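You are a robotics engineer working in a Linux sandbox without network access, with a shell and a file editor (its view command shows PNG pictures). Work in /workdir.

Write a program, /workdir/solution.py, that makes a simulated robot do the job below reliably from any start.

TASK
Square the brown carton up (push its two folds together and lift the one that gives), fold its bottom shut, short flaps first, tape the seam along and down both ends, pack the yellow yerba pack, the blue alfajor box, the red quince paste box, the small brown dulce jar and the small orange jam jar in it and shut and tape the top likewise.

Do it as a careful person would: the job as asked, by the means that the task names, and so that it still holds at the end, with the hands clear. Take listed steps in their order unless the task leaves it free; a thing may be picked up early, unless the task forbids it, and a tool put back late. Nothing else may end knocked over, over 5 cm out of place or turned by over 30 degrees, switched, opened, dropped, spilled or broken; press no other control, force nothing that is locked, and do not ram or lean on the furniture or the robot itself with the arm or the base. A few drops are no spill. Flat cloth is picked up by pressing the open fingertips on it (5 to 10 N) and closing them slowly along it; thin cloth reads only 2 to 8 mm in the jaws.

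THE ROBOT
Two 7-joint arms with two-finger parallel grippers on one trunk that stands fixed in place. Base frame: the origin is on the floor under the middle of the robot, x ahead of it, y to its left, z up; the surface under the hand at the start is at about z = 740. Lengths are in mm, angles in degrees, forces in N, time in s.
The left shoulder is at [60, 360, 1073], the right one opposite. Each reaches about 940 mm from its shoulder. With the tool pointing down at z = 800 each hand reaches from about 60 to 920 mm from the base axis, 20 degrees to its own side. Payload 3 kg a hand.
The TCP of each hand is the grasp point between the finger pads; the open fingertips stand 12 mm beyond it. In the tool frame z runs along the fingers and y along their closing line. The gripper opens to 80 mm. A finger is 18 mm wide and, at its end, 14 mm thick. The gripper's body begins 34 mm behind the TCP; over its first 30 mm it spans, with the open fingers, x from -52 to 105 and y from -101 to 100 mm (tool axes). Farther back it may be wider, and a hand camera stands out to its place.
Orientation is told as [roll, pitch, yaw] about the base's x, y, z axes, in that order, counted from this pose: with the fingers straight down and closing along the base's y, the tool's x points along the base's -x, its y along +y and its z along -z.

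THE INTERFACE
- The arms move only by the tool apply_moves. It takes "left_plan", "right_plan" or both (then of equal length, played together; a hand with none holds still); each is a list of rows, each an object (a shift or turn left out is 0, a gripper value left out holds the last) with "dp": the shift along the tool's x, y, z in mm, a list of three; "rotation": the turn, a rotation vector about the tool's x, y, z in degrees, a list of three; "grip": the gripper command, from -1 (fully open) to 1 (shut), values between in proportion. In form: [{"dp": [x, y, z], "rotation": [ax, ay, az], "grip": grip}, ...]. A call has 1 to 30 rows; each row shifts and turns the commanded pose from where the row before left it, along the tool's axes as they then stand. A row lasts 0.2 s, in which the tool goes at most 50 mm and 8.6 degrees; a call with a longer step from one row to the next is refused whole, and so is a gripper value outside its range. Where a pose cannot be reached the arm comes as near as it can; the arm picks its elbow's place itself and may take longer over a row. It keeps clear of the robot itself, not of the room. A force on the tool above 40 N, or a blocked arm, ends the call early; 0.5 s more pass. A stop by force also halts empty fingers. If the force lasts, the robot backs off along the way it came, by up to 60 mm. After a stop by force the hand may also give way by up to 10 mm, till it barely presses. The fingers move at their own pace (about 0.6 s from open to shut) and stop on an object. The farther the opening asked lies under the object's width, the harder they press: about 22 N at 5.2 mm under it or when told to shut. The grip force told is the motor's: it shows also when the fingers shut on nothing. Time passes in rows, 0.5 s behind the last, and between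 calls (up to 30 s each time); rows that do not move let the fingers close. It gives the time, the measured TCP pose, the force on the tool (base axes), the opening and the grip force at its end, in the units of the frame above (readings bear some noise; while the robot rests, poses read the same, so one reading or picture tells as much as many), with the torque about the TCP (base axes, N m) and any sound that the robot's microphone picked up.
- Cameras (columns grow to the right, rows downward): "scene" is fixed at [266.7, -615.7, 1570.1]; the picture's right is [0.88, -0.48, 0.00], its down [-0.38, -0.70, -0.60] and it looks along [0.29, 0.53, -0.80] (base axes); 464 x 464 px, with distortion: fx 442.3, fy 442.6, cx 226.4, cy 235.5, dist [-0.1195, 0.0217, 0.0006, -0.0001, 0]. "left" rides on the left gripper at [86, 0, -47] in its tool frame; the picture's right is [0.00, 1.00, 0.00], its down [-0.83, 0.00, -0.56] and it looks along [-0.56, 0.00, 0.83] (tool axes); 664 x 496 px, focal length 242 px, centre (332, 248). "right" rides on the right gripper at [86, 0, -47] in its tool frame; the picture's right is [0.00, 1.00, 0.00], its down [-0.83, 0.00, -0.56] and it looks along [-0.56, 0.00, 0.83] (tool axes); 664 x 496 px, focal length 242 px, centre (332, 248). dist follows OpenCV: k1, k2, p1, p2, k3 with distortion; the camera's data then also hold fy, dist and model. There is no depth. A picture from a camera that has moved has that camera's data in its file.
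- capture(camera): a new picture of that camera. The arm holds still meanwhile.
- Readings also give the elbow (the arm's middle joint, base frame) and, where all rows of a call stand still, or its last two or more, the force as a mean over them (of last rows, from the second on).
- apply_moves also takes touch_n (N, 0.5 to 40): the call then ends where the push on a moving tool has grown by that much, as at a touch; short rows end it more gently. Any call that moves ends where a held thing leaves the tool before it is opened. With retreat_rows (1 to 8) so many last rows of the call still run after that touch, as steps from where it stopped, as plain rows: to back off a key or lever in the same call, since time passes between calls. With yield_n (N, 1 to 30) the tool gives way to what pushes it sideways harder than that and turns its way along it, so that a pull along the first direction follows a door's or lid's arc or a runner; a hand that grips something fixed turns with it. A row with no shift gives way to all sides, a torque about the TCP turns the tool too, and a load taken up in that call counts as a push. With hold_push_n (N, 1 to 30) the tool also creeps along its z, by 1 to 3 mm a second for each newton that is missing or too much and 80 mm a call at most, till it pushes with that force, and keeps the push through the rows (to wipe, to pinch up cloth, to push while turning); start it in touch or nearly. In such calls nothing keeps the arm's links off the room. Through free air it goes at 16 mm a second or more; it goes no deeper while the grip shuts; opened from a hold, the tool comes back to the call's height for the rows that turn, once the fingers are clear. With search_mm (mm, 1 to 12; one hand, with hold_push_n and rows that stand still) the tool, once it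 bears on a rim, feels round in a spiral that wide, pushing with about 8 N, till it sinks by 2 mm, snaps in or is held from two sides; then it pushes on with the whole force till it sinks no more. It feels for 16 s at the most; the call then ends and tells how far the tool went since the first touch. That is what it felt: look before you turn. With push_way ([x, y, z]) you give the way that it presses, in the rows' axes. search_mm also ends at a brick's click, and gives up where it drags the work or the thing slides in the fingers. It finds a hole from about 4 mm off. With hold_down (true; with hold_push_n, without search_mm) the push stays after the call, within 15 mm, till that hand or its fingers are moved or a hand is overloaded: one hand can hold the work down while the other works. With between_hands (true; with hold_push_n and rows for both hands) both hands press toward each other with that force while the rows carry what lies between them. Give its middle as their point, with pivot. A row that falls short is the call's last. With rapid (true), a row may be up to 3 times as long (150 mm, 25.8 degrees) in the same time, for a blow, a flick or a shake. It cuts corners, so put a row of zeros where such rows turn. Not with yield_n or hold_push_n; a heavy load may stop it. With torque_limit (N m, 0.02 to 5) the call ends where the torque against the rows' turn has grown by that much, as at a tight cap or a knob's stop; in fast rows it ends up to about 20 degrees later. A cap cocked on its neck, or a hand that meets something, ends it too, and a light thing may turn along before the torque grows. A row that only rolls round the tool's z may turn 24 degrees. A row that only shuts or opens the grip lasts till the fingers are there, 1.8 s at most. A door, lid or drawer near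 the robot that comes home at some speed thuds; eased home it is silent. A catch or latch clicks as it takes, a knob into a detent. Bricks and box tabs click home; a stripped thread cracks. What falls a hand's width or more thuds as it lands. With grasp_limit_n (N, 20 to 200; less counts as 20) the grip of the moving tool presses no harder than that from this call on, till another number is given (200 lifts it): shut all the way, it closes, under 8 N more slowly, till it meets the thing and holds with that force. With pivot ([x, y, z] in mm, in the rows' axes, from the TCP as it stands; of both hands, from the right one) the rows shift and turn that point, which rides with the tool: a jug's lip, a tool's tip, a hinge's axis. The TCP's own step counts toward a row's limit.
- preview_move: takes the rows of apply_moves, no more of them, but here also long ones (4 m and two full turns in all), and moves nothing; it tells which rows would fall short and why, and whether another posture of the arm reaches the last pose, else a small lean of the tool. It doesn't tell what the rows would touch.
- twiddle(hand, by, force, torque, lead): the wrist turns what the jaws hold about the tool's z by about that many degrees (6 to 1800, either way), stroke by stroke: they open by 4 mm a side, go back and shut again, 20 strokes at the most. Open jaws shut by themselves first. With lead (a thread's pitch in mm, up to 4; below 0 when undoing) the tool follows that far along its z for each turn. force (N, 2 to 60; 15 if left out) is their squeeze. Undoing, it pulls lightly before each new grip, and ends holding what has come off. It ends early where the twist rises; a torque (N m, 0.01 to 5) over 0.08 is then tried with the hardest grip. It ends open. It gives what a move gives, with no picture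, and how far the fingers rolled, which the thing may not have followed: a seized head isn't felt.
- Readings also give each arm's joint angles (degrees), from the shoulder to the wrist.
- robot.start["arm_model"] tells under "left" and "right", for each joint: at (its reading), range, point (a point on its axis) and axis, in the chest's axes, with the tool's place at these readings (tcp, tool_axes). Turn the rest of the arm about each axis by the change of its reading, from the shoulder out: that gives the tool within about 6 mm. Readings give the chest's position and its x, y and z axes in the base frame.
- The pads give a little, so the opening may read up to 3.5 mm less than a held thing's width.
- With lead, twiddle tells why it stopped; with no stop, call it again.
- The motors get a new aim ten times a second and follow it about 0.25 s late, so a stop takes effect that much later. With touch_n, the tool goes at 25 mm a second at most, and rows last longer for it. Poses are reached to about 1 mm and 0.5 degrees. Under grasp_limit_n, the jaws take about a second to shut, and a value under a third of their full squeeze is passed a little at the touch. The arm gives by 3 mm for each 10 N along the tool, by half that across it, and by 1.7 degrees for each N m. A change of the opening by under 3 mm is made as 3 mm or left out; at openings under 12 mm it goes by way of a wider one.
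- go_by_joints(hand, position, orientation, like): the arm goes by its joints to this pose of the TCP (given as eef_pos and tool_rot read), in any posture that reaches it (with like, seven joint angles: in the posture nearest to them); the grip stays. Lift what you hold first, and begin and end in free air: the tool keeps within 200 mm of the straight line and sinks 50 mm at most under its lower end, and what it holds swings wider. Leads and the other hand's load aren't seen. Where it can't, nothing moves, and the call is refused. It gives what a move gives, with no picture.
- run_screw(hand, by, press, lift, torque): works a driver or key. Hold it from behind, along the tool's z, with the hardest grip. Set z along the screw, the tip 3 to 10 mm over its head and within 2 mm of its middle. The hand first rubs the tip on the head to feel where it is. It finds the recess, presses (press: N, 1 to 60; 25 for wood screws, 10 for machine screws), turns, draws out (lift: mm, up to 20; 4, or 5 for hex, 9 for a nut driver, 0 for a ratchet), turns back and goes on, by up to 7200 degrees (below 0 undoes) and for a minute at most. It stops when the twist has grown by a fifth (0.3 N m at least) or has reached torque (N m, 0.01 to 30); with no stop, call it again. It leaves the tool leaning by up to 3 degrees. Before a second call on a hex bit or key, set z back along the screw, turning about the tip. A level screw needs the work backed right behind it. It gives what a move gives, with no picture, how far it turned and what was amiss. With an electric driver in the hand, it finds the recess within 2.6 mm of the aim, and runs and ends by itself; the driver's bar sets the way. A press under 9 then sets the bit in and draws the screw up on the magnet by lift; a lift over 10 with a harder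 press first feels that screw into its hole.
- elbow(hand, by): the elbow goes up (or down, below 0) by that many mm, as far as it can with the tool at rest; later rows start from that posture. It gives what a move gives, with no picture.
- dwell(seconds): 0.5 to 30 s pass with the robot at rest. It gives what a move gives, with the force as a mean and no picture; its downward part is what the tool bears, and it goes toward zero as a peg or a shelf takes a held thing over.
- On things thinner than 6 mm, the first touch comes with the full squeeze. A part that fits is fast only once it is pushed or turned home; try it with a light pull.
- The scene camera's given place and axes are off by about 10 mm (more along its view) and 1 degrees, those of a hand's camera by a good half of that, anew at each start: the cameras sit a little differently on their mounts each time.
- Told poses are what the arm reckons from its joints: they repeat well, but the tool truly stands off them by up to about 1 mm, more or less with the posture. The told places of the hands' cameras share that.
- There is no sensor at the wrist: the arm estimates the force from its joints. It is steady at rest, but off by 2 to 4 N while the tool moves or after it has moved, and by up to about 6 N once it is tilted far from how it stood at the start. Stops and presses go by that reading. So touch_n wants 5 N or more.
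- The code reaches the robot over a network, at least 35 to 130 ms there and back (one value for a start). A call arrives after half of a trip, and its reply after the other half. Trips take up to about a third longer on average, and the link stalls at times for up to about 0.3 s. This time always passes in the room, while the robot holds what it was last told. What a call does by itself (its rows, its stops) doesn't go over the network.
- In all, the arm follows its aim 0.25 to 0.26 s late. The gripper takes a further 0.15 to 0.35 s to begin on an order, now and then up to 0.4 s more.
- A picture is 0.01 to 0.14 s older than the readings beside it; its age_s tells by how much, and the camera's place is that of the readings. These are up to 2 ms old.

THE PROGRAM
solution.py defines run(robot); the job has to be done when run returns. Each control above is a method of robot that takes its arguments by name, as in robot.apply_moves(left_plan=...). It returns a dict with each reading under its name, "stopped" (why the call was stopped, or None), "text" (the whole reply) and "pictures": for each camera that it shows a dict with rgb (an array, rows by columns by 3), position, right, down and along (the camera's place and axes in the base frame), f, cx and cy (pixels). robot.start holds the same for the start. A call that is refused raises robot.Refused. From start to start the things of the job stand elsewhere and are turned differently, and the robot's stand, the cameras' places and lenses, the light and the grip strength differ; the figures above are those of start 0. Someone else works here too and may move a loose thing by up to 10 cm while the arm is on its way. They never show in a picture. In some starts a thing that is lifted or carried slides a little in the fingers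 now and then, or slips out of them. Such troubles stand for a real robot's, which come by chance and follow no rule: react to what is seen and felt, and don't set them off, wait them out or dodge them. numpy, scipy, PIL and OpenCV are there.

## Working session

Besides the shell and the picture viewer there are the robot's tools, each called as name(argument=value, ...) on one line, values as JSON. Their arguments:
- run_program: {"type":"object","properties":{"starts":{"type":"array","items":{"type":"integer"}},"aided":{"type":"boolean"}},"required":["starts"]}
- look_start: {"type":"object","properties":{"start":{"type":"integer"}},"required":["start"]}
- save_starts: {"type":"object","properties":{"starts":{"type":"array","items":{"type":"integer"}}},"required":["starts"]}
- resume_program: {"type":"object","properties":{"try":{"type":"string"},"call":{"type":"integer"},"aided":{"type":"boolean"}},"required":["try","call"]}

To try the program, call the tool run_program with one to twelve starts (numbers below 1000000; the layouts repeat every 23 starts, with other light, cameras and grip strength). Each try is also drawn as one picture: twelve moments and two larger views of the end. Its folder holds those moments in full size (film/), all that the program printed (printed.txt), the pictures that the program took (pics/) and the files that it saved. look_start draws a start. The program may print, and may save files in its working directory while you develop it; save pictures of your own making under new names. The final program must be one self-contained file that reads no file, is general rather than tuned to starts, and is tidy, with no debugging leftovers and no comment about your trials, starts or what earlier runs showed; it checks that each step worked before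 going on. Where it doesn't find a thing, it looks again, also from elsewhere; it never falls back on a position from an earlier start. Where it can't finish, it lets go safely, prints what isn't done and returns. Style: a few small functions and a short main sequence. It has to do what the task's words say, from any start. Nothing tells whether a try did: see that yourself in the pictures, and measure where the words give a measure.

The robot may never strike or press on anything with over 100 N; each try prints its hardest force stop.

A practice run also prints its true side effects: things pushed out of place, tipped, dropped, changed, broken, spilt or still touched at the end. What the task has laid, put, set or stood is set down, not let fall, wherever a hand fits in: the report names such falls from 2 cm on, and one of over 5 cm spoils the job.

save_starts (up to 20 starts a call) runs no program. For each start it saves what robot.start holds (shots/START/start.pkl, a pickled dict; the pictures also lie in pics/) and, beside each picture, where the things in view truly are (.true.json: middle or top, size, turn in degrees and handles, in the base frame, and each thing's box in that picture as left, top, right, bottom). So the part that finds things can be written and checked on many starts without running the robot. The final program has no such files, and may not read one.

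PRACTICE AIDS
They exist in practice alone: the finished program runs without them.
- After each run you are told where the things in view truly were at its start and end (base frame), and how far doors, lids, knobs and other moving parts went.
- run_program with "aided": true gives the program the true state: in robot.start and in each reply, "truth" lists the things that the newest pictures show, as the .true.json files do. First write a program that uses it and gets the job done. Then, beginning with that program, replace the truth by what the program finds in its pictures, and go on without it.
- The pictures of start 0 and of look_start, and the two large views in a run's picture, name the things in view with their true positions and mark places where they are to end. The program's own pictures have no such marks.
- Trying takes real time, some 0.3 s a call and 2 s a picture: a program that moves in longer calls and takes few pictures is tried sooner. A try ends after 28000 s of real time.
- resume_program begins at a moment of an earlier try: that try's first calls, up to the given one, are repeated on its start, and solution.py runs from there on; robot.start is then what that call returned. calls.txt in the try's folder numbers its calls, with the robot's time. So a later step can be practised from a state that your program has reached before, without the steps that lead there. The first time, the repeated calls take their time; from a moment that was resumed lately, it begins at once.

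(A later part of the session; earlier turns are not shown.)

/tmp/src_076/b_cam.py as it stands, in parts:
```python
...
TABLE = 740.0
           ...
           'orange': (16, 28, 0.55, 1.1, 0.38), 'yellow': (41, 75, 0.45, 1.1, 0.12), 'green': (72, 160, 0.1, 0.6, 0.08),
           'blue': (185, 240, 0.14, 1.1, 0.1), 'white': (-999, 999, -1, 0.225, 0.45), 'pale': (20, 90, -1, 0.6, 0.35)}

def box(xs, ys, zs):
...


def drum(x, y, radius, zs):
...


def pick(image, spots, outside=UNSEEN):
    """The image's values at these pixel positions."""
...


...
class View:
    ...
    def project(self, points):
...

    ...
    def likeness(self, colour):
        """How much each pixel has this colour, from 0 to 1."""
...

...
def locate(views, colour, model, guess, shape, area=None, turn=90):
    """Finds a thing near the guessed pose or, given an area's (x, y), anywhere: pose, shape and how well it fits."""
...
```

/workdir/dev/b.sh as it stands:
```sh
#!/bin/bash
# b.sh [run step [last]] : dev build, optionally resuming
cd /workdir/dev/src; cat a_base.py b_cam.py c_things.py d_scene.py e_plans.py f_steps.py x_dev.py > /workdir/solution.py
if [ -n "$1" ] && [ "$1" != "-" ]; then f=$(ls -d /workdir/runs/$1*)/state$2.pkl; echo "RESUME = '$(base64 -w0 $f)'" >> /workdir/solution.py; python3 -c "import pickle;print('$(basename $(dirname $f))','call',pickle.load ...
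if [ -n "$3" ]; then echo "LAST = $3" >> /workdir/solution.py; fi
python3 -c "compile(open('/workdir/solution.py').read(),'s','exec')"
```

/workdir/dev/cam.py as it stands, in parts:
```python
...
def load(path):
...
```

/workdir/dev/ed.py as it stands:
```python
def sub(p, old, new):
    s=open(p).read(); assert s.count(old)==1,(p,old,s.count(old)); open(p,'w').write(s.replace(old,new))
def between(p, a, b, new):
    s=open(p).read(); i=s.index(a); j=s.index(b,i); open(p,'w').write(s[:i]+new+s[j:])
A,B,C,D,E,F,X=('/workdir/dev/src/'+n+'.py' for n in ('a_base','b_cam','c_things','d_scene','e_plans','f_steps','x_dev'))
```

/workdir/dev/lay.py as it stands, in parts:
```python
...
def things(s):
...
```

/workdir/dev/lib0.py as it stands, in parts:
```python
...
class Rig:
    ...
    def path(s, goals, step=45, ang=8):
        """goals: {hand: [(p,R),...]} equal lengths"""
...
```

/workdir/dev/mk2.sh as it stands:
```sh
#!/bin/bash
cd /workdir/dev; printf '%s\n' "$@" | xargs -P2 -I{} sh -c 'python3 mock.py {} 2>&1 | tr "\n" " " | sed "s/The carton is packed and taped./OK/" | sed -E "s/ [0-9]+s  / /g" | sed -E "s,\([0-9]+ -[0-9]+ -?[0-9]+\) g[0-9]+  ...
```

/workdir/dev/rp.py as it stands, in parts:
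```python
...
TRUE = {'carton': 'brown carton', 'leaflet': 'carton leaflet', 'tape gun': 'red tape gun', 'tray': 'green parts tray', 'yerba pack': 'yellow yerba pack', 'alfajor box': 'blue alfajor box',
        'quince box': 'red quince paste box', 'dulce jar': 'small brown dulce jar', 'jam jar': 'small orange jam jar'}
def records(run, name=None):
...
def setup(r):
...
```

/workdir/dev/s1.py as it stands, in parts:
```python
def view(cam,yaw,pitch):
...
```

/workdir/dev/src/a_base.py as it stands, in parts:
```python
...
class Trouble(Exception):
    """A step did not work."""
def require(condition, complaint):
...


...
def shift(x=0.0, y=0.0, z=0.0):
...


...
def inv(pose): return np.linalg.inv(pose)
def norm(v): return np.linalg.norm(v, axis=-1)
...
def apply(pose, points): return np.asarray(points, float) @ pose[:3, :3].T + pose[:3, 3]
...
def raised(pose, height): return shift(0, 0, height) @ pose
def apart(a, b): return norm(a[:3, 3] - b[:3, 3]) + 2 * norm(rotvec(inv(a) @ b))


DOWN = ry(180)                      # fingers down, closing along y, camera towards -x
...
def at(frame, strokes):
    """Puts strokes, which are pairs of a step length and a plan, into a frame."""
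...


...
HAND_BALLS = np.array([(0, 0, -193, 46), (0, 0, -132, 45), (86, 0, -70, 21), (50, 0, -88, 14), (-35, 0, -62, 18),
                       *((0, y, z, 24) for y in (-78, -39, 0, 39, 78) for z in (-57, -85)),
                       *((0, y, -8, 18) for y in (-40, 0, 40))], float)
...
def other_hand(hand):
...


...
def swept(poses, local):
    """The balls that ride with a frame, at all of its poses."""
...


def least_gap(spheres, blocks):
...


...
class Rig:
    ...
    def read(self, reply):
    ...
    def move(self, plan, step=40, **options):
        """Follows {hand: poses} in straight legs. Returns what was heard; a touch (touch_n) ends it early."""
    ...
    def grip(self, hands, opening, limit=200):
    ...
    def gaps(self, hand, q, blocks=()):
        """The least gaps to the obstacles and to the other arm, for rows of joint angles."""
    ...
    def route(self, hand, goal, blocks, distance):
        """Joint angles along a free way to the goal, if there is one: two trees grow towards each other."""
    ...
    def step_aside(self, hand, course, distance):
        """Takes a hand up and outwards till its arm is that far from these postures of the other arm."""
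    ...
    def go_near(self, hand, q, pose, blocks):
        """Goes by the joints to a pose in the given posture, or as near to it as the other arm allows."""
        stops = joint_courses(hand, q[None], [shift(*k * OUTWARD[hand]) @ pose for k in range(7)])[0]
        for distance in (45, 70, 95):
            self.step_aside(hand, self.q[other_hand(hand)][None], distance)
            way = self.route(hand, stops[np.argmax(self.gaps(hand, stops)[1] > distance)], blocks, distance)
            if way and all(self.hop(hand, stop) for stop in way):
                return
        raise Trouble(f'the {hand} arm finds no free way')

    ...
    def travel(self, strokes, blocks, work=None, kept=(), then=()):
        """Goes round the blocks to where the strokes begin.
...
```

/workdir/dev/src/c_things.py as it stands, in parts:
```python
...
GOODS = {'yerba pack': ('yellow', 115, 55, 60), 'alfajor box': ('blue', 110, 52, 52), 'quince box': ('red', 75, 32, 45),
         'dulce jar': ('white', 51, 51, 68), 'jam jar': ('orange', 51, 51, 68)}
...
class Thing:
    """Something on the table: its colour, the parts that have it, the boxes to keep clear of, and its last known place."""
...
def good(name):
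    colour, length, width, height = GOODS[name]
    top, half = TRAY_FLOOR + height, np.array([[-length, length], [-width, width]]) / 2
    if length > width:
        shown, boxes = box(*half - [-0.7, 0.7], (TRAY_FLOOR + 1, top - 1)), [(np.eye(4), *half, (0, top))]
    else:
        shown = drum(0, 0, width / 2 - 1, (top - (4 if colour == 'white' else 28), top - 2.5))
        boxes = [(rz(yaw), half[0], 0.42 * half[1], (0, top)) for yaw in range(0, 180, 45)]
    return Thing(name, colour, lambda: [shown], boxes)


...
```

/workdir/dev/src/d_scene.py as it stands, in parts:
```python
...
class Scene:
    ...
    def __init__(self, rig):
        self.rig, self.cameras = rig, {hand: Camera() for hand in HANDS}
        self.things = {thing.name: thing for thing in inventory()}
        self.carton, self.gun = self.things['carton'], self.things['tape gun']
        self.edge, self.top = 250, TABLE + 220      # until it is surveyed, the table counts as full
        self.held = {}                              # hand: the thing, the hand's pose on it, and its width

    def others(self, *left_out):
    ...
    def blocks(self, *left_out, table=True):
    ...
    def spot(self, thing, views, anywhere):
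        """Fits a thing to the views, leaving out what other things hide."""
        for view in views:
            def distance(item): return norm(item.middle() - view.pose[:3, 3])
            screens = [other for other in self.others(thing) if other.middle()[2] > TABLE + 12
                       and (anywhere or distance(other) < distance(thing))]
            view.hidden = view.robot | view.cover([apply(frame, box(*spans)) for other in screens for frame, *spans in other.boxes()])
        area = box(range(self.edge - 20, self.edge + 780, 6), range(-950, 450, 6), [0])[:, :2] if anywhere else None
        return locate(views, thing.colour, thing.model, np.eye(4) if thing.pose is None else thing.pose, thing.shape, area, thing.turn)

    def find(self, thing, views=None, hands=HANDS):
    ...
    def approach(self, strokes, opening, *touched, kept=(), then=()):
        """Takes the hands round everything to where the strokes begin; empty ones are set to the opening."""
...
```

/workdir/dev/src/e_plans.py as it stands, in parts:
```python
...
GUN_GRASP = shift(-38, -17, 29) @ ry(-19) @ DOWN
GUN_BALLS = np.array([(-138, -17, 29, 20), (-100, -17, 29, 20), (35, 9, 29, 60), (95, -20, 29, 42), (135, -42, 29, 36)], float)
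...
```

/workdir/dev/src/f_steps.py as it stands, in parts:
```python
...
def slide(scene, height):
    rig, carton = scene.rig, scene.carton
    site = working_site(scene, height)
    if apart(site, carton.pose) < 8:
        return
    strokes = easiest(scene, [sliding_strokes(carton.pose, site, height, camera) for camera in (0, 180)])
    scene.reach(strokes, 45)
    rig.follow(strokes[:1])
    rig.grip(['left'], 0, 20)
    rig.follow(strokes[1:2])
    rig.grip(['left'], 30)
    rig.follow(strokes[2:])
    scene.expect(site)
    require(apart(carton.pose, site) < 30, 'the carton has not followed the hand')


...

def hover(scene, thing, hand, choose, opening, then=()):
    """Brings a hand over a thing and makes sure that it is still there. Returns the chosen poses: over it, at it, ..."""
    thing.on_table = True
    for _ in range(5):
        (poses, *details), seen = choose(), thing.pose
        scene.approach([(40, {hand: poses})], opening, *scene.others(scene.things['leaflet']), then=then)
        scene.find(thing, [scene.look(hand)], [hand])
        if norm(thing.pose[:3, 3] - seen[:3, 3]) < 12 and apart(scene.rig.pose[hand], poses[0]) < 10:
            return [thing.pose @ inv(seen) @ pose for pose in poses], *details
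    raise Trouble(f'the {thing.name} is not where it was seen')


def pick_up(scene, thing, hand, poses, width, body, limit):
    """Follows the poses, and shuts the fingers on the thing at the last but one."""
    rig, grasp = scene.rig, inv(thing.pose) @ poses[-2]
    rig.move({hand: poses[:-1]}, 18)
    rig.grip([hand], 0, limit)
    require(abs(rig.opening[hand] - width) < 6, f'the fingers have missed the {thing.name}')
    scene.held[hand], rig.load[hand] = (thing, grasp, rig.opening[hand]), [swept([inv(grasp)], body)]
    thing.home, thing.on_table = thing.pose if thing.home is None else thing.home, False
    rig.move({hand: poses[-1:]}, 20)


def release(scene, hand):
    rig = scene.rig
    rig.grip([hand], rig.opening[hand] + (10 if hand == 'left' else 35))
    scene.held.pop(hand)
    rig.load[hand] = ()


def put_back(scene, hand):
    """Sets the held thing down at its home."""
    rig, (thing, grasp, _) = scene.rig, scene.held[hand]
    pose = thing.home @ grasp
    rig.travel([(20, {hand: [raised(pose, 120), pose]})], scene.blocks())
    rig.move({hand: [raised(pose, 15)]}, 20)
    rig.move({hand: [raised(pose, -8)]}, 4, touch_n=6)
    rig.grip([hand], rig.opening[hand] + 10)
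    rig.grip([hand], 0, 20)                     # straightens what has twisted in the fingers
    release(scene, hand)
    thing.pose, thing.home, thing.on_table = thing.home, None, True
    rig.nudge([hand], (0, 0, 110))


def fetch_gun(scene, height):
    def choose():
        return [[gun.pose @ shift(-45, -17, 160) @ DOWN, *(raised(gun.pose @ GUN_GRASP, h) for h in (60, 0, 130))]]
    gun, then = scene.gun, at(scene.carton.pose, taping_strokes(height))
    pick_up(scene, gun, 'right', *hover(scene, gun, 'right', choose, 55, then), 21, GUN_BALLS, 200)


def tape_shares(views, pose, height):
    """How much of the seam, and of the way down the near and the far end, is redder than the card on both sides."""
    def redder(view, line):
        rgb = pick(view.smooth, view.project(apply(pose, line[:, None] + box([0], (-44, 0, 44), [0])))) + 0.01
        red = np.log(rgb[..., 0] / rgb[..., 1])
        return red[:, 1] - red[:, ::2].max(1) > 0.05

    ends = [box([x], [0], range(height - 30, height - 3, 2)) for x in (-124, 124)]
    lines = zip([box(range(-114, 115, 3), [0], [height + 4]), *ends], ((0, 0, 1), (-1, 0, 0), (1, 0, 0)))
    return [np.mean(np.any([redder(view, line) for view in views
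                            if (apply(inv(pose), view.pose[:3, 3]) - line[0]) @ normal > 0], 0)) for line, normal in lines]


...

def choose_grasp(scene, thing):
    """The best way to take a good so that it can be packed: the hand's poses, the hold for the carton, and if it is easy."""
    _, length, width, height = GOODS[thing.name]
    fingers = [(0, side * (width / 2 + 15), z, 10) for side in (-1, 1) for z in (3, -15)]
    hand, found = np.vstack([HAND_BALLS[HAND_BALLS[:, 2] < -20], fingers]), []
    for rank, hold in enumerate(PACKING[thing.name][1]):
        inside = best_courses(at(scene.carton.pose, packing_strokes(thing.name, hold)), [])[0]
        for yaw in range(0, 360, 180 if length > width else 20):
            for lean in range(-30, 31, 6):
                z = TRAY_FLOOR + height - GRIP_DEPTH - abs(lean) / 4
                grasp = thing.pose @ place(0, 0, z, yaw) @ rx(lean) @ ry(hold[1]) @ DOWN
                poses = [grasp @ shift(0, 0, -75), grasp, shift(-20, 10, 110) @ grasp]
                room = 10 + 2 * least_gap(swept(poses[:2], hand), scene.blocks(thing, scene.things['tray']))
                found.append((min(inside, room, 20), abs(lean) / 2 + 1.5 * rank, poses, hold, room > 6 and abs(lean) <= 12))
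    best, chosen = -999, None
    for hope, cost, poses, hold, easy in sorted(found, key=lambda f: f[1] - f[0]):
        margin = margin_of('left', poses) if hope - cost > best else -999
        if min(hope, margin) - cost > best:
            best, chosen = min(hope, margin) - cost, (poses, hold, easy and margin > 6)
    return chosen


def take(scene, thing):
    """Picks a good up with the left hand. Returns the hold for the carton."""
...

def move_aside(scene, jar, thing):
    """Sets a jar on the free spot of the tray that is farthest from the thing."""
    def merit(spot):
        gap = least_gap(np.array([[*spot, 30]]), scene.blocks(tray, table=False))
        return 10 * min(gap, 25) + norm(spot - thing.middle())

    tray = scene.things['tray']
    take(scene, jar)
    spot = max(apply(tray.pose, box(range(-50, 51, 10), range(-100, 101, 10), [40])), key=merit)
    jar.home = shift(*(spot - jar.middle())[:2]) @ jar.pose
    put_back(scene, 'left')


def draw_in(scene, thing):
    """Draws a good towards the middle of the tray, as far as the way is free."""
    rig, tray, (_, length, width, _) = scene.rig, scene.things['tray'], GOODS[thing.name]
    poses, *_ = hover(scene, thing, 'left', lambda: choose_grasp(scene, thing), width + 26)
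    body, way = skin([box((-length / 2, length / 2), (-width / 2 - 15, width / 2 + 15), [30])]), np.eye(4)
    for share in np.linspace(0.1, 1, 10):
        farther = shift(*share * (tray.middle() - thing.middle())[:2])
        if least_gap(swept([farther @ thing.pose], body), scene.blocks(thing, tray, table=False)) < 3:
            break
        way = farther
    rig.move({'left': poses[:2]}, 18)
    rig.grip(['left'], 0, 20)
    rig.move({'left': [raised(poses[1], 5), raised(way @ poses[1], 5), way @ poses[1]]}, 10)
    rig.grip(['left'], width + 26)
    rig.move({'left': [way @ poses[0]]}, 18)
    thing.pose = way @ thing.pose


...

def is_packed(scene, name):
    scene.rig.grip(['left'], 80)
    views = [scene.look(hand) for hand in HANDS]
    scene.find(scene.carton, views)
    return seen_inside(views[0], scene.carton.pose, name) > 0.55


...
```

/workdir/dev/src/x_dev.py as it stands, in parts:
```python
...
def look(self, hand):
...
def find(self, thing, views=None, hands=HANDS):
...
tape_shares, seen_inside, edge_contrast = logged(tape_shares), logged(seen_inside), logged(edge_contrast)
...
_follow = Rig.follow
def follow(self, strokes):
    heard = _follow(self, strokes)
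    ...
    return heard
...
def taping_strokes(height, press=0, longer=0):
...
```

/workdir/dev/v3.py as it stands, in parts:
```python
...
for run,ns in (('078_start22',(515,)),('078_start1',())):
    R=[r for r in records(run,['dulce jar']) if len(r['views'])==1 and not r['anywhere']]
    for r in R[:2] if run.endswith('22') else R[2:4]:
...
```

```bash
cd /workdir/dev; cat > /tmp/e5.py <<'EOF'
import sys; sys.path.insert(0,'/workdir/dev')
from ed import *
sub(A,'''    def follow(self, strokes):''','''    def feel(self, plan, step, force=10):
        """Moves gently, where nothing should be met."""
        self.move(plan, step, touch_n=force)
        require(not self.reply['stopped'], self.reply['stopped'])

    def follow(self, strokes):''')
sub(A,'''        for distance in (45, 70, 95):
            self.step_aside(hand, self.q[other_hand(hand)][None], distance)
            way = self.route(hand, stops[np.argmax(self.gaps(hand, stops)[1] > distance)], blocks, distance)
''','''        for distance, nearest in ((45, 0), (70, 2), (95, 4)):
            self.step_aside(hand, self.q[other_hand(hand)][None], distance)
            goal = stops[max(np.argmax(self.gaps(hand, stops)[1] > distance), nearest)]
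            way = self.route(hand, goal, blocks, distance)
''')
sub(D,"        return locate(views, thing.colour, thing.model, np.eye(4) if thing.pose is None else thing.pose, thing.shape, area, thing.turn)\n",
"""        guess = np.eye(4) if thing.pose is None else thing.pose
        pose, shape, quality = locate(views, thing.colour, thing.model, guess, thing.shape, area, thing.turn)
        return pose if thing.turn else shift(*pose[:3, 3]), shape, quality
""")
sub(C,"    return Thing(name, colour, lambda: [shown], boxes)","    return Thing(name, colour, lambda: [shown], boxes, turn=90 * (length > width))")
sub(D,"# hand: the thing, the hand's pose on it, and its width","# hand: the thing, the hand's poses at and over it, and its width")
between(F,"def hover(","def release(",'''def hover(scene, thing, hand, choose, opening, then=()):
    """Brings a hand over a thing and makes sure that it is still there. Returns the chosen poses: over it, at it, ..."""
    thing.on_table = True
    for _ in range(5):
        (poses, *details), seen = choose(), thing.pose
        errand = [(40, {hand: poses})], opening, *scene.others(scene.things['leaflet'])
        scene.approach(*errand, then=then)
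        scene.find(thing, [scene.look(hand)], [hand])
        if apart(thing.pose, seen) < 15:
            if apart(scene.rig.pose[hand], poses[0]) > 10:
                scene.approach(*errand, then=then)
            return [thing.pose @ inv(seen) @ pose for pose in poses], *details
    raise Trouble(f'the {thing.name} is not where it was seen')


def pick_up(scene, thing, hand, poses, width, body, limit):
    """Follows the poses, and shuts the fingers on the thing at the last but one."""
    rig, (grasp, lift) = scene.rig, inv(thing.pose) @ poses[-2:]
    rig.feel({hand: poses[:-1]}, 8)
    rig.grip([hand], 0, limit)
    require(abs(rig.opening[hand] - width) < 6, f'the fingers have missed the {thing.name}')
    scene.held[hand], rig.load[hand] = (thing, [grasp, lift], rig.opening[hand]), [swept([inv(grasp)], body)]
    thing.home, thing.on_table = thing.pose if thing.home is None else thing.home, False
    rig.move({hand: [raised(poses[-2], 10), poses[-1]]}, 20)


''')
between(F,"def put_back(","def tape_shares",'''def put_back(scene, hand):
    """Sets the held thing down at its home."""
    rig, (thing, poses, _) = scene.rig, scene.held[hand]
    grasp, lift = thing.home @ poses
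    rig.travel([(20, {hand: [lift, grasp]})], scene.blocks())
    rig.feel({hand: [raised(grasp, 22)]}, 8)
    rig.move({hand: [raised(grasp, -8)]}, 4, touch_n=6)
    rig.grip([hand], rig.opening[hand] + 10)
    rig.grip([hand], 0, 20)                     # straightens what has twisted in the fingers
    release(scene, hand)
    thing.pose, thing.home, thing.on_table = thing.home, None, True
    rig.move({hand: [raised(grasp, 55), lift]}, 25)


def fetch_gun(scene, height):
    def choose():
        grasp = gun.pose @ GUN_GRASP
        return [[gun.pose @ shift(-45, -17, 160) @ DOWN, raised(grasp, 60), grasp, shift(40, -25, 115) @ grasp]]
    gun, then = scene.gun, at(scene.carton.pose, taping_strokes(height))
    pick_up(scene, gun, 'right', *hover(scene, gun, 'right', choose, 55, then), 21, GUN_BALLS, 200)


''')
sub(F,'''    fingers = [(0, side * (width / 2 + 15), z, 10) for side in (-1, 1) for z in (3, -15)]
    hand, found = np.vstack([HAND_BALLS[HAND_BALLS[:, 2] < -20], fingers]), []
''','''    hand, found = hand_round(width), []
''')
sub(F,"def choose_grasp(",'''def hand_round(width):
    """The balls of a hand that is opened round something of this width."""
    fingers = [(0, side * (width / 2 + 15), z, 10) for side in (-1, 1) for z in (3, -15)]
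    return np.vstack([HAND_BALLS[HAND_BALLS[:, 2] < -20], fingers])


def choose_grasp(''')
between(F,"def move_aside","def draw_in",'''def move_aside(scene, jar, thing):
    """Sets a jar on a spot of the tray that has room for it and the hand, far from the thing."""
    def merit(home):
        hand = swept(home @ scene.held['left'][1], hand_round(GOODS[jar.name][2]))
        gap = least_gap(np.vstack([hand, [*home[:2, 3], TABLE + 40, 30]]), scene.blocks(tray, table=False))
        return 10 * min(gap, 25) + norm(home[:3, 3] - thing.pose[:3, 3])

    tray = scene.things['tray']
    take(scene, jar)
    jar.home = max((shift(*spot) for spot in apply(tray.pose, box(range(-55, 56, 10), range(-105, 106, 10), [0]))), key=merit)
    put_back(scene, 'left')


''')
sub(F,"    rig.move({'left': poses[:2]}, 18)\n    rig.grip(['left'], 0, 20)\n    rig.move({'left': [raised(poses[1], 5)","    rig.feel({'left': poses[:2]}, 8)\n    rig.grip(['left'], 0, 20)\n    rig.move({'left': [raised(poses[1], 5)")
sub(F,"    rig.follow(strokes[:1])\n    rig.move(strokes[1][1], 3, touch_n=6)","    rig.feel(strokes[0][1], 10, 15)\n    rig.move(strokes[1][1], 3, touch_n=6)")
EOF
python3 /tmp/e5.py; export OMP_NUM_THREADS=1; (./mk2.sh 17 18 22 9 > /tmp/mk.txt &); cat > v4.py <<'EOF'
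from rp import *
N=list(GOODS); res={n:{0:[],1:[]} for n in N}
for d in sorted(glob.glob('/workdir/runs/07[68]_*')):
    try:
      for r in records(os.path.basename(d),['carton']):
        if r['height']!=101 or r['anywhere'] or len(r['views'])!=2: continue
        sc,V=setup(r); P=sc.carton.pose; cam=apply(inv(P),V[0].pose[:3,3])
        if abs(cam[0])>25 or abs(cam[1])>130 or not 270<cam[2]<360: continue
        for n in N:
            t=r['truth'].get(TRUE[n]); inside=not sc.things[n].on_table
            res[n][int(inside)].append((round(float(seen_inside(V[0],P,n)),2),d[-11:]+':'+V[0].file[-12:-9]))
    except Exception as e: print(d,repr(e)[:60])
for n in N: print(n,len(res[n][0]),'out',sorted(res[n][0])[::-1][:3],len(res[n][1]),'in',sorted(res[n][1])[:5])
EOF
python3 v4.py; sleep 45; cat /tmp/mk.txt
```

```text
yerba pack 0 out [] 86 in [(0.61, '/076_start9:560'), (0.63, '/076_start9:592'), (0.65, '076_start14:540'), (0.66, '/076_start9:535'), (0.68, '078_start14:512')]
alfajor box 19 out [(0.0, '078_start22:481'), (0.0, '078_start21:444'), (0.0, '078_start18:424')] 67 in [(0.82, '/078_start6:486'), (0.83, '078_start21:496'), (0.84, '/078_start6:513'), (0.84, '/078_start6:573'), (0.86, '078_start17:546')]
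quince box 37 out [(0.06, '078_start16:465'), (0.05, '078_start18:452'), (0.04, '076_start14:475')] 49 in [(0.84, '/076_start9:560'), (0.9, '078_start17:546'), (0.92, '/078_start5:533'), (0.94, '/078_start6:544'), (0.95, '/076_start9:592')]
dulce jar 54 out [(1.0, '/076_start9:504'), (0.99, '/078_start5:446'), (0.93, '/078_start6:486')] 32 in [(0.45, '076_start14:575'), (0.56, '078_start17:597'), (0.58, '078_start14:545'), (0.61, '076_start17:652'), (0.62, '076_start17:681')]
jam jar 70 out [(0.22, '/078_start5:474'), (0.21, '076_start20:540'), (0.18, '078_start10:536')] 16 in [(0.64, '076_start14:575'), (0.75, '078_start14:545'), (0.84, '078_start16:556'), (0.85, '/078_start3:585'), (1.0, '/076_start9:592')]
17 200  (441 -176 -18) g22 m[8,11] (441 -176 -18) g22 m[8,11]   (446 -221 18) g20 m[9] 3s cage2:16/76  (466 -129 49) g21 m[22,27,10,32,26] 3s J15OK {} 25s 
18 396      (541 -231 16) g31 m[20] 2s cage2:19/161  (558 -229 27) g28 m[18,29,16,32,22] 5s [qui 0 l-24] [qui 0 l-30] J13 J14 J15OK {} 33s 
9 202      (463 -173 16) g34 m[18] 2s cage2:16/84  (457 -127 49) g15 m[20,26,9,32,26] 2s J11 J12 J13 J14 J15OK {} 17s 
22 398      (548 -167 13) g34 m[29] 1s cage3:20/157  (567 -178 29) g46 m[17,30,19,32,28] 9s [alf 0 l-24] J14 J15OK {} 33s 
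```

```bash
cd /workdir/dev; python3 - <<'EOF'
import cv2,numpy as np
F=['076_start14/pics/575','078_start14/pics/545','076_start9/pics/504','078_start5/pics/446','076_start9/pics/560','078_start17/pics/597']
T=[cv2.imread(f'/workdir/runs/{f}_left.png')[110:430,110:560] for f in F]
cv2.imwrite('a.png',np.vstack([np.hstack(T[:3]),np.hstack(T[3:])]))
EOF
```

```text
(no output)
```

View /workdir/dev/a.png

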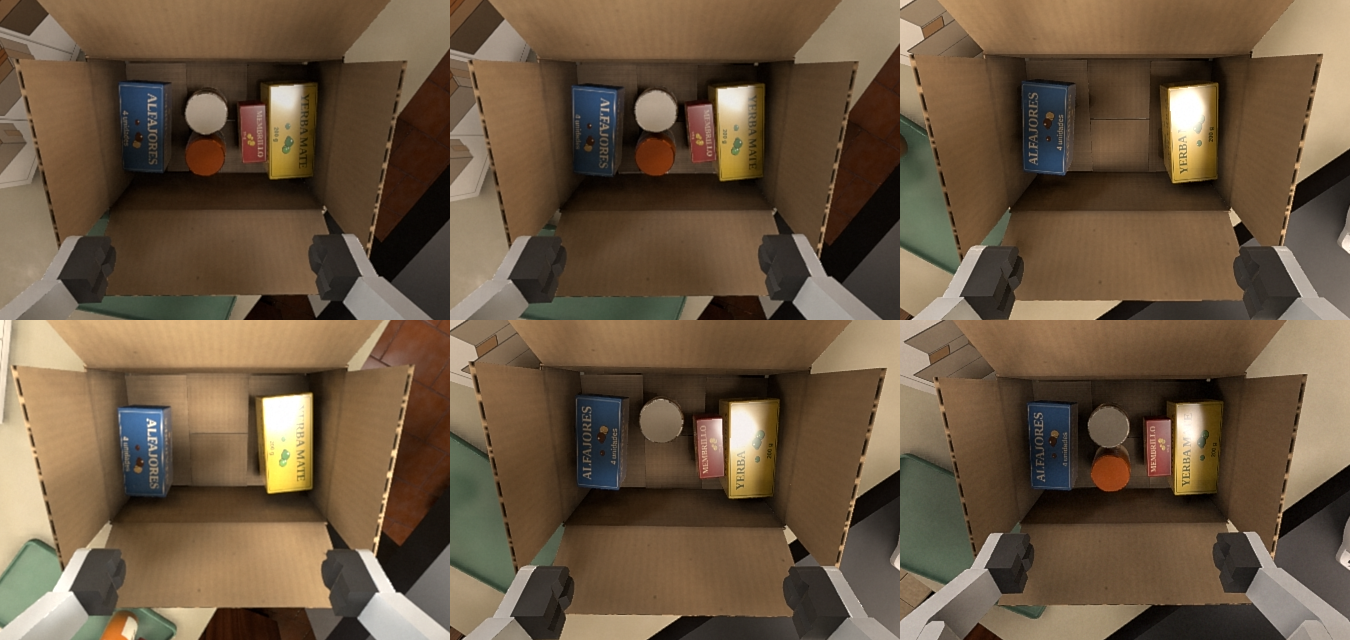

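```bash
cd /workdir/runs; for f in $(grep -l "left the tool" */log.txt); do n=$(grep -n -m1 -E "^ +[0-9]+ .*left the tool" $f | cut -d: -f1); echo "$f $(head -$n $f | grep STEP | tail -1 | cut -c1-30) cnt $(grep -c -E '^ +[0-9]+ .*left the tool' $f) | $(head -$n $f | grep -E '^ +[0-9]' | tail -4 | awk '{printf "%s ", $2; if ($0 ~ /left the tool/) print $0}' | sed -E 's/ +[0-9]+ (apply|go_by).*\] [0-9.]+ [0-9.]+ / /' | cut -c1-70)"; done; ls -d 07[0-8]_* | wc -l
cd /workdir/dev; python3 - <<'EOF'
s=open('v4.py').read()
s=s.replace("N=list(GOODS)","""COLOURS['grey']=(-999,999,-1,0.33,0.2)
def seen_inside(view, pose, name):
    colour, length, width, height = GOODS[name]
    xs = range(-100, 101, 5) if length > width else range(-20, 46, 5)
    patches = box(xs, range(-60, 61, 5), [3.5 + height])[:, None] + drum(0, 0, min(width / 2 - 8, 14), [0])
    return pick(view.likeness({'white':'grey'}.get(colour,colour)), view.project(apply(pose, patches))).mean(1).max()
N=list(GOODS)""")
open('v5.py','w').write(s)
EOF
python3 v5.py
```

```text
068_start3/log.txt STEP 12 pack the dulce jar 451 cnt 1 | apply apply apply apply stopped in row 5 (left hand): the held thing l
072_start13/log.txt STEP 9 pack the yerba pack 359 cnt 1 | apply apply apply apply stopped in row 6 (left hand): the held thing l
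074_start0/log.txt STEP 16 tape the top 620 cnt 1 | go_by go_by apply apply stopped in row 6 (right hand): the held thing 
074_start1/log.txt STEP 16 tape the top 643 cnt 1 | apply apply apply apply stopped in row 6 (right hand): the held thing 
074_start14/log.txt STEP 6 tape the bottom 229 cnt 1 | apply apply apply apply stopped in row 5 (right hand): the held thing 
076_start14/log.txt STEP 17 tape the top 568 cnt 1 | go_by go_by go_by go_by stopped (right hand): the held thing left the 
076_start22/log.txt STEP 12 pack the alfajor box 3 cnt 3 | apply dwell apply apply stopped in row 3 (left hand): the held thing l
078_start10/log.txt STEP 6 tape the bottom 201 cnt 1 | apply apply apply apply stopped in row 7 (right hand): the held thing 
52
yerba pack 0 out [] 86 in [(0.68, '/076_start9:592'), (0.75, '/076_start9:560'), (0.87, '076_start14:540'), (0.88, '/076_start9:535'), (0.89, '/076_start9:472')]
alfajor box 19 out [(0.0, '078_start22:481'), (0.0, '078_start21:444'), (0.0, '078_start18:424')] 67 in [(0.97, '076_start19:534'), (0.98, '/078_start1:648'), (0.98, '/078_start5:446'), (0.98, '/078_start5:533'), (0.98, '078_start16:465')]
quince box 37 out [(0.06, '078_start16:465'), (0.05, '078_start18:452'), (0.04, '076_start14:475')] 49 in [(0.84, '/076_start9:560'), (0.9, '078_start17:546'), (0.92, '/078_start5:533'), (0.94, '/078_start6:544'), (0.95, '/076_start9:592')]
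dulce jar 54 out [(0.49, '/078_start6:513'), (0.44, '076_start14:509'), (0.43, '078_start21:522')] 32 in [(0.86, '/076_start9:560'), (0.88, '/076_start9:592'), (0.97, '078_start17:597'), (0.99, '076_start17:652'), (0.99, '076_start17:681')]
jam jar 70 out [(0.14, '076_start20:571'), (0.13, '/078_start5:505'), (0.13, '/078_start5:474')] 16 in [(0.74, '076_start14:575'), (0.88, '078_start14:545'), (0.89, '/078_start3:585'), (0.96, '078_start16:556'), (1.0, '/076_start9:592')]
```

```bash
cd /workdir/dev; cat > /tmp/e6.py <<'EOF'
import sys; sys.path.insert(0,'/workdir/dev')
from ed import *
sub(B,"'pale': (20, 90, -1, 0.6, 0.35)}","'pale': (20, 90, -1, 0.6, 0.35),\n           'shaded white': (-999, 999, -1, 0.33, 0.2), 'shaded orange': (10, 28, 0.72, 1.1, 0.2)}")
between(F,"def seen_inside","def is_packed",'''def seen_inside(view, pose, name):
    """How well the best patch in the carton shows the top of this good."""
    colour, length, width, height = GOODS[name]
    xs, colour = (range(-100, 101, 5), colour) if length > width else (range(-20, 46, 5), 'shaded ' + colour)
    patches = box(xs, range(-60, 61, 5), [3.5 + height])[:, None] + drum(0, 0, min(width / 2 - 8, 14), [0])
    return pick(view.likeness(colour), view.project(apply(pose, patches))).mean(1).max()


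''')
sub(F,"scene.carton.pose, name) > 0.55","scene.carton.pose, name) > 0.58")
EOF
python3 /tmp/e6.py; python3 v4.py | tail -2; ./b.sh
```

```text
dulce jar 54 out [(0.49, '/078_start6:513'), (0.44, '076_start14:509'), (0.43, '078_start21:522')] 32 in [(0.86, '/076_start9:560'), (0.88, '/076_start9:592'), (0.97, '078_start17:597'), (0.99, '076_start17:652'), (0.99, '076_start17:681')]
jam jar 70 out [(0.09, '078_start14:424'), (0.09, '/078_start6:459'), (0.07, '076_start15:554')] 16 in [(1.0, '/076_start9:592'), (1.0, '/078_start1:799'), (1.0, '/078_start3:585'), (1.0, '/078_start4:598'), (1.0, '/078_start5:533')]
```

run_program(starts=[40,41,22,21,24,23,25,7,8,11,35,36], aided=true)

```text
start 40: the program ran to its end; ended at 1171 s after 742 calls; force stops 1, the hardest at 40 N; side effects: encomienda left top is still touched; encomienda right top is still touched; picture: runs/079_start40/film.png
truly, at the start (base frame, mm): brown carton middle [474.0, -175.0, 742.0], turned -94.0 degrees; yellow yerba pack middle [486.0, 148.0, 775.0], turned 109.0 degrees; brown carton inside top [429.0, -172.0, 823.0], turned -94.0 degrees; blue alfajor box middle [399.0, 118.0, 771.0], turned 109.0 degrees; red quince paste box middle [614.0, 192.0, 767.0], turned 109.0 degrees; small brown dulce jar middle [574.0, 123.0, 779.0], turned 109.0 degrees; small orange jam jar middle [540.0, 222.0, 779.0], turned 109.0 degrees; brown carton back top flap middle [555.0, -340.0, 751.0], turned to 0.0 degrees (shut 90.0, open 0.0); carton leaflet middle [724.0, -236.0, 873.0], turned -89.0 degrees; brown carton right top flap middle [548.0, -380.0, 745.0], turned to -0.0 degrees (shut 90.0, open 0.0); brown carton back wall middle [464.0, -335.0, 751.0],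 turned to 178.0 degrees (shut 90.0, open 0.0); brown carton right wall middle [461.0, -375.0, 745.0], turned to 2.0 degrees (shut 90.0, open 0.0); brown carton front top flap middle [565.0, -181.0, 742.0], turned to 0.0 degrees (shut 90.0, open 0.0); brown carton back bottom flap middle [372.0, -329.0, 751.0], turned to 0.0 degrees (shut 90.0, open 0.0); green parts tray middle [499.0, 152.0, 746.0], turned 109.0 degrees; brown carton left top flap middle [564.0, -141.0, 748.0], turned to 0.0 degrees (shut 90.0, open 0.0)
truly, at the end (base frame, mm): brown carton middle [403.0, -90.0, 792.0], turned 50.0 degrees; yellow yerba pack middle [405.0, -206.0, 777.0], turned -35.0 degrees; blue alfajor box middle [522.0, -71.0, 773.0], turned -43.0 degrees; red quince paste box middle [434.0, -172.0, 769.0], turned -34.0 degrees; small brown dulce jar middle [497.0, -147.0, 777.0], turned -111.0 degrees; small orange jam jar middle [455.0, -112.0, 777.0], turned -114.0 degrees; brown carton front top flap middle [387.0, -77.0, 878.0], turned to -30.6 degrees (shut 90.0, open 0.0); brown carton left top flap middle [413.0, -204.0, 833.0], turned to 98.5 degrees (shut 90.0, open 0.0); brown carton left wall middle [388.0, -235.0, 792.0], turned to 88.8 degrees (shut 90.0, open 0.0); brown carton right top flap middle [520.0, -79.0, 850.0], turned to 74.1 degrees (shut 90.0, open 0.0); brown carton left bottom flap middle [414.0, -204.0, 745.0], turned to 89.7 degrees (shut 90.0, open 0.0); brown carton front bottom flap middle [434.0, -117.0, 742.0], turned to 90.0 degrees (shut 90.0, open 0.0); brown carton back wall middle [530.0, -194.0, 792.0], turned to 91.2 degrees (shut 90.0, open 0.0); brown carton right wall middle [545.0, -49.0, 792.0], turned to 88.8 degrees (shut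 90.0, open 0.0); brown carton back top flap middle [546.0, -207.0, 878.0], turned to -31.4 degrees (shut 90.0, open 0.0); brown carton right bottom flap middle [519.0, -80.0, 745.0], turned to 89.7 degrees (shut 90.0, open 0.0)
truly, parts that move: brown carton back top flap turns from 90 (shut) to 0 (open) degrees: 0 at the start, -66.8 to 1.4 on the way, -31.4 at the end; brown carton right top flap turns from 90 (shut) to 0 (open) degrees: -0 at the start, -1.5 to 88.5 on the way, 74.1 at the end; brown carton back wall turns from 90 (shut) to 0 (open) degrees: 178 at the start, 45.6 to 178 on the way, 91.2 at the end; brown carton right wall turns from 90 (shut) to 0 (open) degrees: 2 at the start, 2 to 134.4 on the way, 88.8 at the end; brown carton front top flap turns from 90 (shut) to 0 (open) degrees: 0 at the start, -64.9 to 1.3 on the way, -30.6 at the end; brown carton back bottom flap turns from 90 (shut) to 0 (open) degrees: 0 at the start, 0 to 90.2 on the way, 90 at the end; brown carton left top flap turns from 90 (shut) to 0 (open) degrees: 0 at the start, 0 to 101.5 on the way, 98.5 at the end; brown carton right bottom flap turns from 90 (shut) to 0 (open) degrees: -0 at the start, -0 to 162.9 on the way, 89.7 at the end
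Trying to square the carton: stopped in row 6 (right hand): the force on the tool passed its limit at 40 N (the readings are from after the stop); the commanded pose is now the measured one.
Trying to shut the top: an arm fell short of its aim.
Letting go: an arm fell short of its aim.
Trying to shut the top: an arm fell short of its aim.
Letting go: an arm fell short of its aim.
Trying to shut the top: an arm fell short of its aim.
Letting go: an arm fell short of its aim.
Trying to shut the top: an arm fell short of its aim.
Letting go: an arm fell short of its aim.
failed at shut the top 739 Trouble('gave up')

start 41: the program ran to its end; ended at 1085 s after 653 calls; force stops 0; side effects: none; picture: runs/079_start41/film.png
truly, at the start (base frame, mm): brown carton middle [564.0, -245.0, 742.0], turned -81.0 degrees; yellow yerba pack middle [733.0, 24.0, 775.0], turned 90.0 degrees; brown carton inside top [519.0, -252.0, 823.0], turned -81.0 degrees; blue alfajor box middle [641.0, 24.0, 771.0], turned 90.0 degrees; red quince paste box middle [868.0, 23.0, 767.0], turned 90.0 degrees; small brown dulce jar middle [808.0, -28.0, 779.0], turned 90.0 degrees; small orange jam jar middle [808.0, 76.0, 779.0], turned 90.0 degrees; brown carton back wall middle [588.0, -403.0, 751.0], turned to 178.0 degrees (shut 90.0, open 0.0); brown carton back bottom flap middle [498.0, -417.0, 751.0], turned to 0.0 degrees (shut 90.0, open 0.0); brown carton back top flap middle [678.0, -389.0, 751.0], turned to 0.0 degrees (shut 90.0, open 0.0); brown carton front bottom flap middle [473.0, -259.0, 742.0], turned to 0.0 degrees (shut 90.0, open 0.0); brown carton left wall middle [557.0, -205.0, 748.0], turned to 2.0 degrees (shut 90.0, open 0.0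); brown carton left bottom flap middle [471.0, -219.0, 748.0], turned to 0.0 degrees (shut 90.0, open 0.0); brown carton front top flap middle [654.0, -231.0, 742.0], turned to 0.0 degrees (shut 90.0, open 0.0); brown carton left top flap middle [644.0, -192.0, 748.0], turned to 0.0 degrees (shut 90.0, open 0.0); green parts tray middle [746.0, 24.0, 746.0], turned 90.0 degrees
truly, at the end (base frame, mm): brown carton middle [517.0, -165.0, 792.0], turned 28.0 degrees; brown carton right top flap middle [629.0, -199.0, 839.0], turned to 89.8 degrees (shut 90.0, open 0.0); brown carton left top flap middle [485.0, -275.0, 839.0], turned to 89.8 degrees (shut 90.0, open 0.0); brown carton front top flap middle [536.0, -201.0, 843.0], turned to 90.1 degrees (shut 90.0, open 0.0); brown carton back top flap middle [577.0, -273.0, 843.0], turned to 90.1 degrees (shut 90.0, open 0.0); brown carton right wall middle [664.0, -179.0, 792.0], turned to 89.0 degrees (shut 90.0, open 0.0); brown carton left wall middle [450.0, -294.0, 792.0], turned to 89.0 degrees (shut 90.0, open 0.0); brown carton back wall middle [597.0, -308.0, 792.0], turned to 91.0 degrees (shut 90.0, open 0.0); green parts tray middle [746.0, 24.0, 746.0], turned 90.0 degrees; red tape gun middle [575.0, -720.0, 769.0], turned 1.0 degrees
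truly, parts that move: brown carton back wall turns from 90 (shut) to 0 (open) degrees: 178 at the start, 46 to 178 on the way, 91 at the end; brown carton back bottom flap turns from 90 (shut) to 0 (open) degrees: 0 at the start, 0 to 90.3 on the way, 90 at the end; brown carton back top flap turns from 90 (shut) to 0 (open) degrees: 0 at the start, -67 to 90.1 on the way, 90.1 at the end; brown carton front bottom flap turns from 90 (shut) to 0 (open) degrees: 0 at the start, 0 to 90.3 on the way, 90 at the end; brown carton left wall turns from 90 (shut) to 0 (open) degrees: 2 at the start, 2 to 134 on the way, 89 at the end; brown carton left bottom flap turns from 90 (shut) to 0 (open) degrees: 0 at the start, 0 to 162.9 on the way, 89.7 at the end; brown carton front top flap turns from 90 (shut) to 0 (open) degrees: 0 at the start, -64.7 to 90.1 on the way, 90.1 at the end; brown carton left top flap turns from 90 (shut) to 0 (open) degrees: 0 at the start, -1.1 to 99.9 on the way, 89.8 at the end
all done 653 1281

start 22: the program ran to its end; ended at 1052 s after 634 calls; force stops 0; side effects: none; picture: runs/079_start22/film.png
truly, at the start (base frame, mm): yellow yerba pack middle [772.0, 74.0, 775.0], turned -99.0 degrees; brown carton inside top [537.0, -256.0, 823.0], turned -84.0 degrees; blue alfajor box middle [862.0, 59.0, 771.0], turned -99.0 degrees; red quince paste box middle [638.0, 97.0, 767.0], turned -99.0 degrees; small brown dulce jar middle [706.0, 138.0, 779.0], turned -99.0 degrees; small orange jam jar middle [689.0, 35.0, 779.0], turned -99.0 degrees; brown carton back bottom flap middle [506.0, -420.0, 751.0], turned to 0.0 degrees (shut 90.0, open 0.0); alfajor middle [470.0, 828.0, 889.0], turned 0.0 degrees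; dessert plate middle [440.0, 828.0, 875.0], turned 0.0 degrees; brown carton back wall middle [597.0, -410.0, 751.0], turned to 178.0 degrees (shut 90.0, open 0.0); brown carton front bottom flap middle [490.0, -260.0, 742.0], turned to 0.0 degrees (shut 90.0, open 0.0); brown carton left bottom flap middle [490.0, -220.0, 748.0], turned to 0.0 degrees (shut 90.0, open 0.0); brown carton left wall middle [577.0, -211.0, 748.0], turned to 2.0 degrees (shut 90.0, open 0.0); brown carton back top flap middle [688.0, -401.0, 751.0], turned to 0.0 degrees (shut 90.0, open 0.0); brown carton front top flap middle [672.0, -242.0, 742.0], turned to 0.0 degrees (shut 90.0, open 0.0); brown carton left top flap middle [664.0, -202.0, 748.0], turned to 0.0 degrees (shut 90.0, open 0.0)
truly, at the end (base frame, mm): brown carton middle [523.0, -114.0, 792.0], turned 31.0 degrees; brown carton right top flap middle [636.0, -142.0, 839.0], turned to 89.8 degrees (shut 90.0, open 0.0); brown carton left top flap middle [496.0, -225.0, 839.0], turned to 89.8 degrees (shut 90.0, open 0.0); brown carton front top flap middle [544.0, -149.0, 843.0], turned to 90.1 degrees (shut 90.0, open 0.0); brown carton back top flap middle [588.0, -219.0, 843.0], turned to 90.1 degrees (shut 90.0, open 0.0); brown carton left wall middle [461.0, -247.0, 792.0], turned to 89.5 degrees (shut 90.0, open 0.0); brown carton right wall middle [670.0, -121.0, 792.0], turned to 89.5 degrees (shut 90.0, open 0.0); brown carton back wall middle [609.0, -254.0, 792.0], turned to 90.5 degrees (shut 90.0, open 0.0); green parts tray middle [759.0, 77.0, 746.0], turned -99.0 degrees; red tape gun middle [631.0, -664.0, 769.0], turned 16.0 degrees
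truly, parts that move: brown carton back bottom flap turns from 90 (shut) to 0 (open) degrees: 0 at the start, 0 to 90.3 on the way, 90 at the end; brown carton back wall turns from 90 (shut) to 0 (open) degrees: 178 at the start, 45.8 to 178 on the way, 90.5 at the end; brown carton front bottom flap turns from 90 (shut) to 0 (open) degrees: 0 at the start, 0 to 90.3 on the way, 90 at the end; brown carton left bottom flap turns from 90 (shut) to 0 (open) degrees: 0 at the start, 0 to 163.4 on the way, 89.7 at the end; brown carton left wall turns from 90 (shut) to 0 (open) degrees: 2 at the start, 2 to 134.2 on the way, 89.5 at the end; brown carton back top flap turns from 90 (shut) to 0 (open) degrees: 0 at the start, -66.3 to 90.1 on the way, 90.1 at the end; brown carton front top flap turns from 90 (shut) to 0 (open) degrees: 0 at the start, -65.4 to 90.1 on the way, 90.1 at the end; brown carton left top flap turns from 90 (shut) to 0 (open) degrees: 0 at the start, 0 to 98.8 on the way, 89.8 at the end
all done 634 1239

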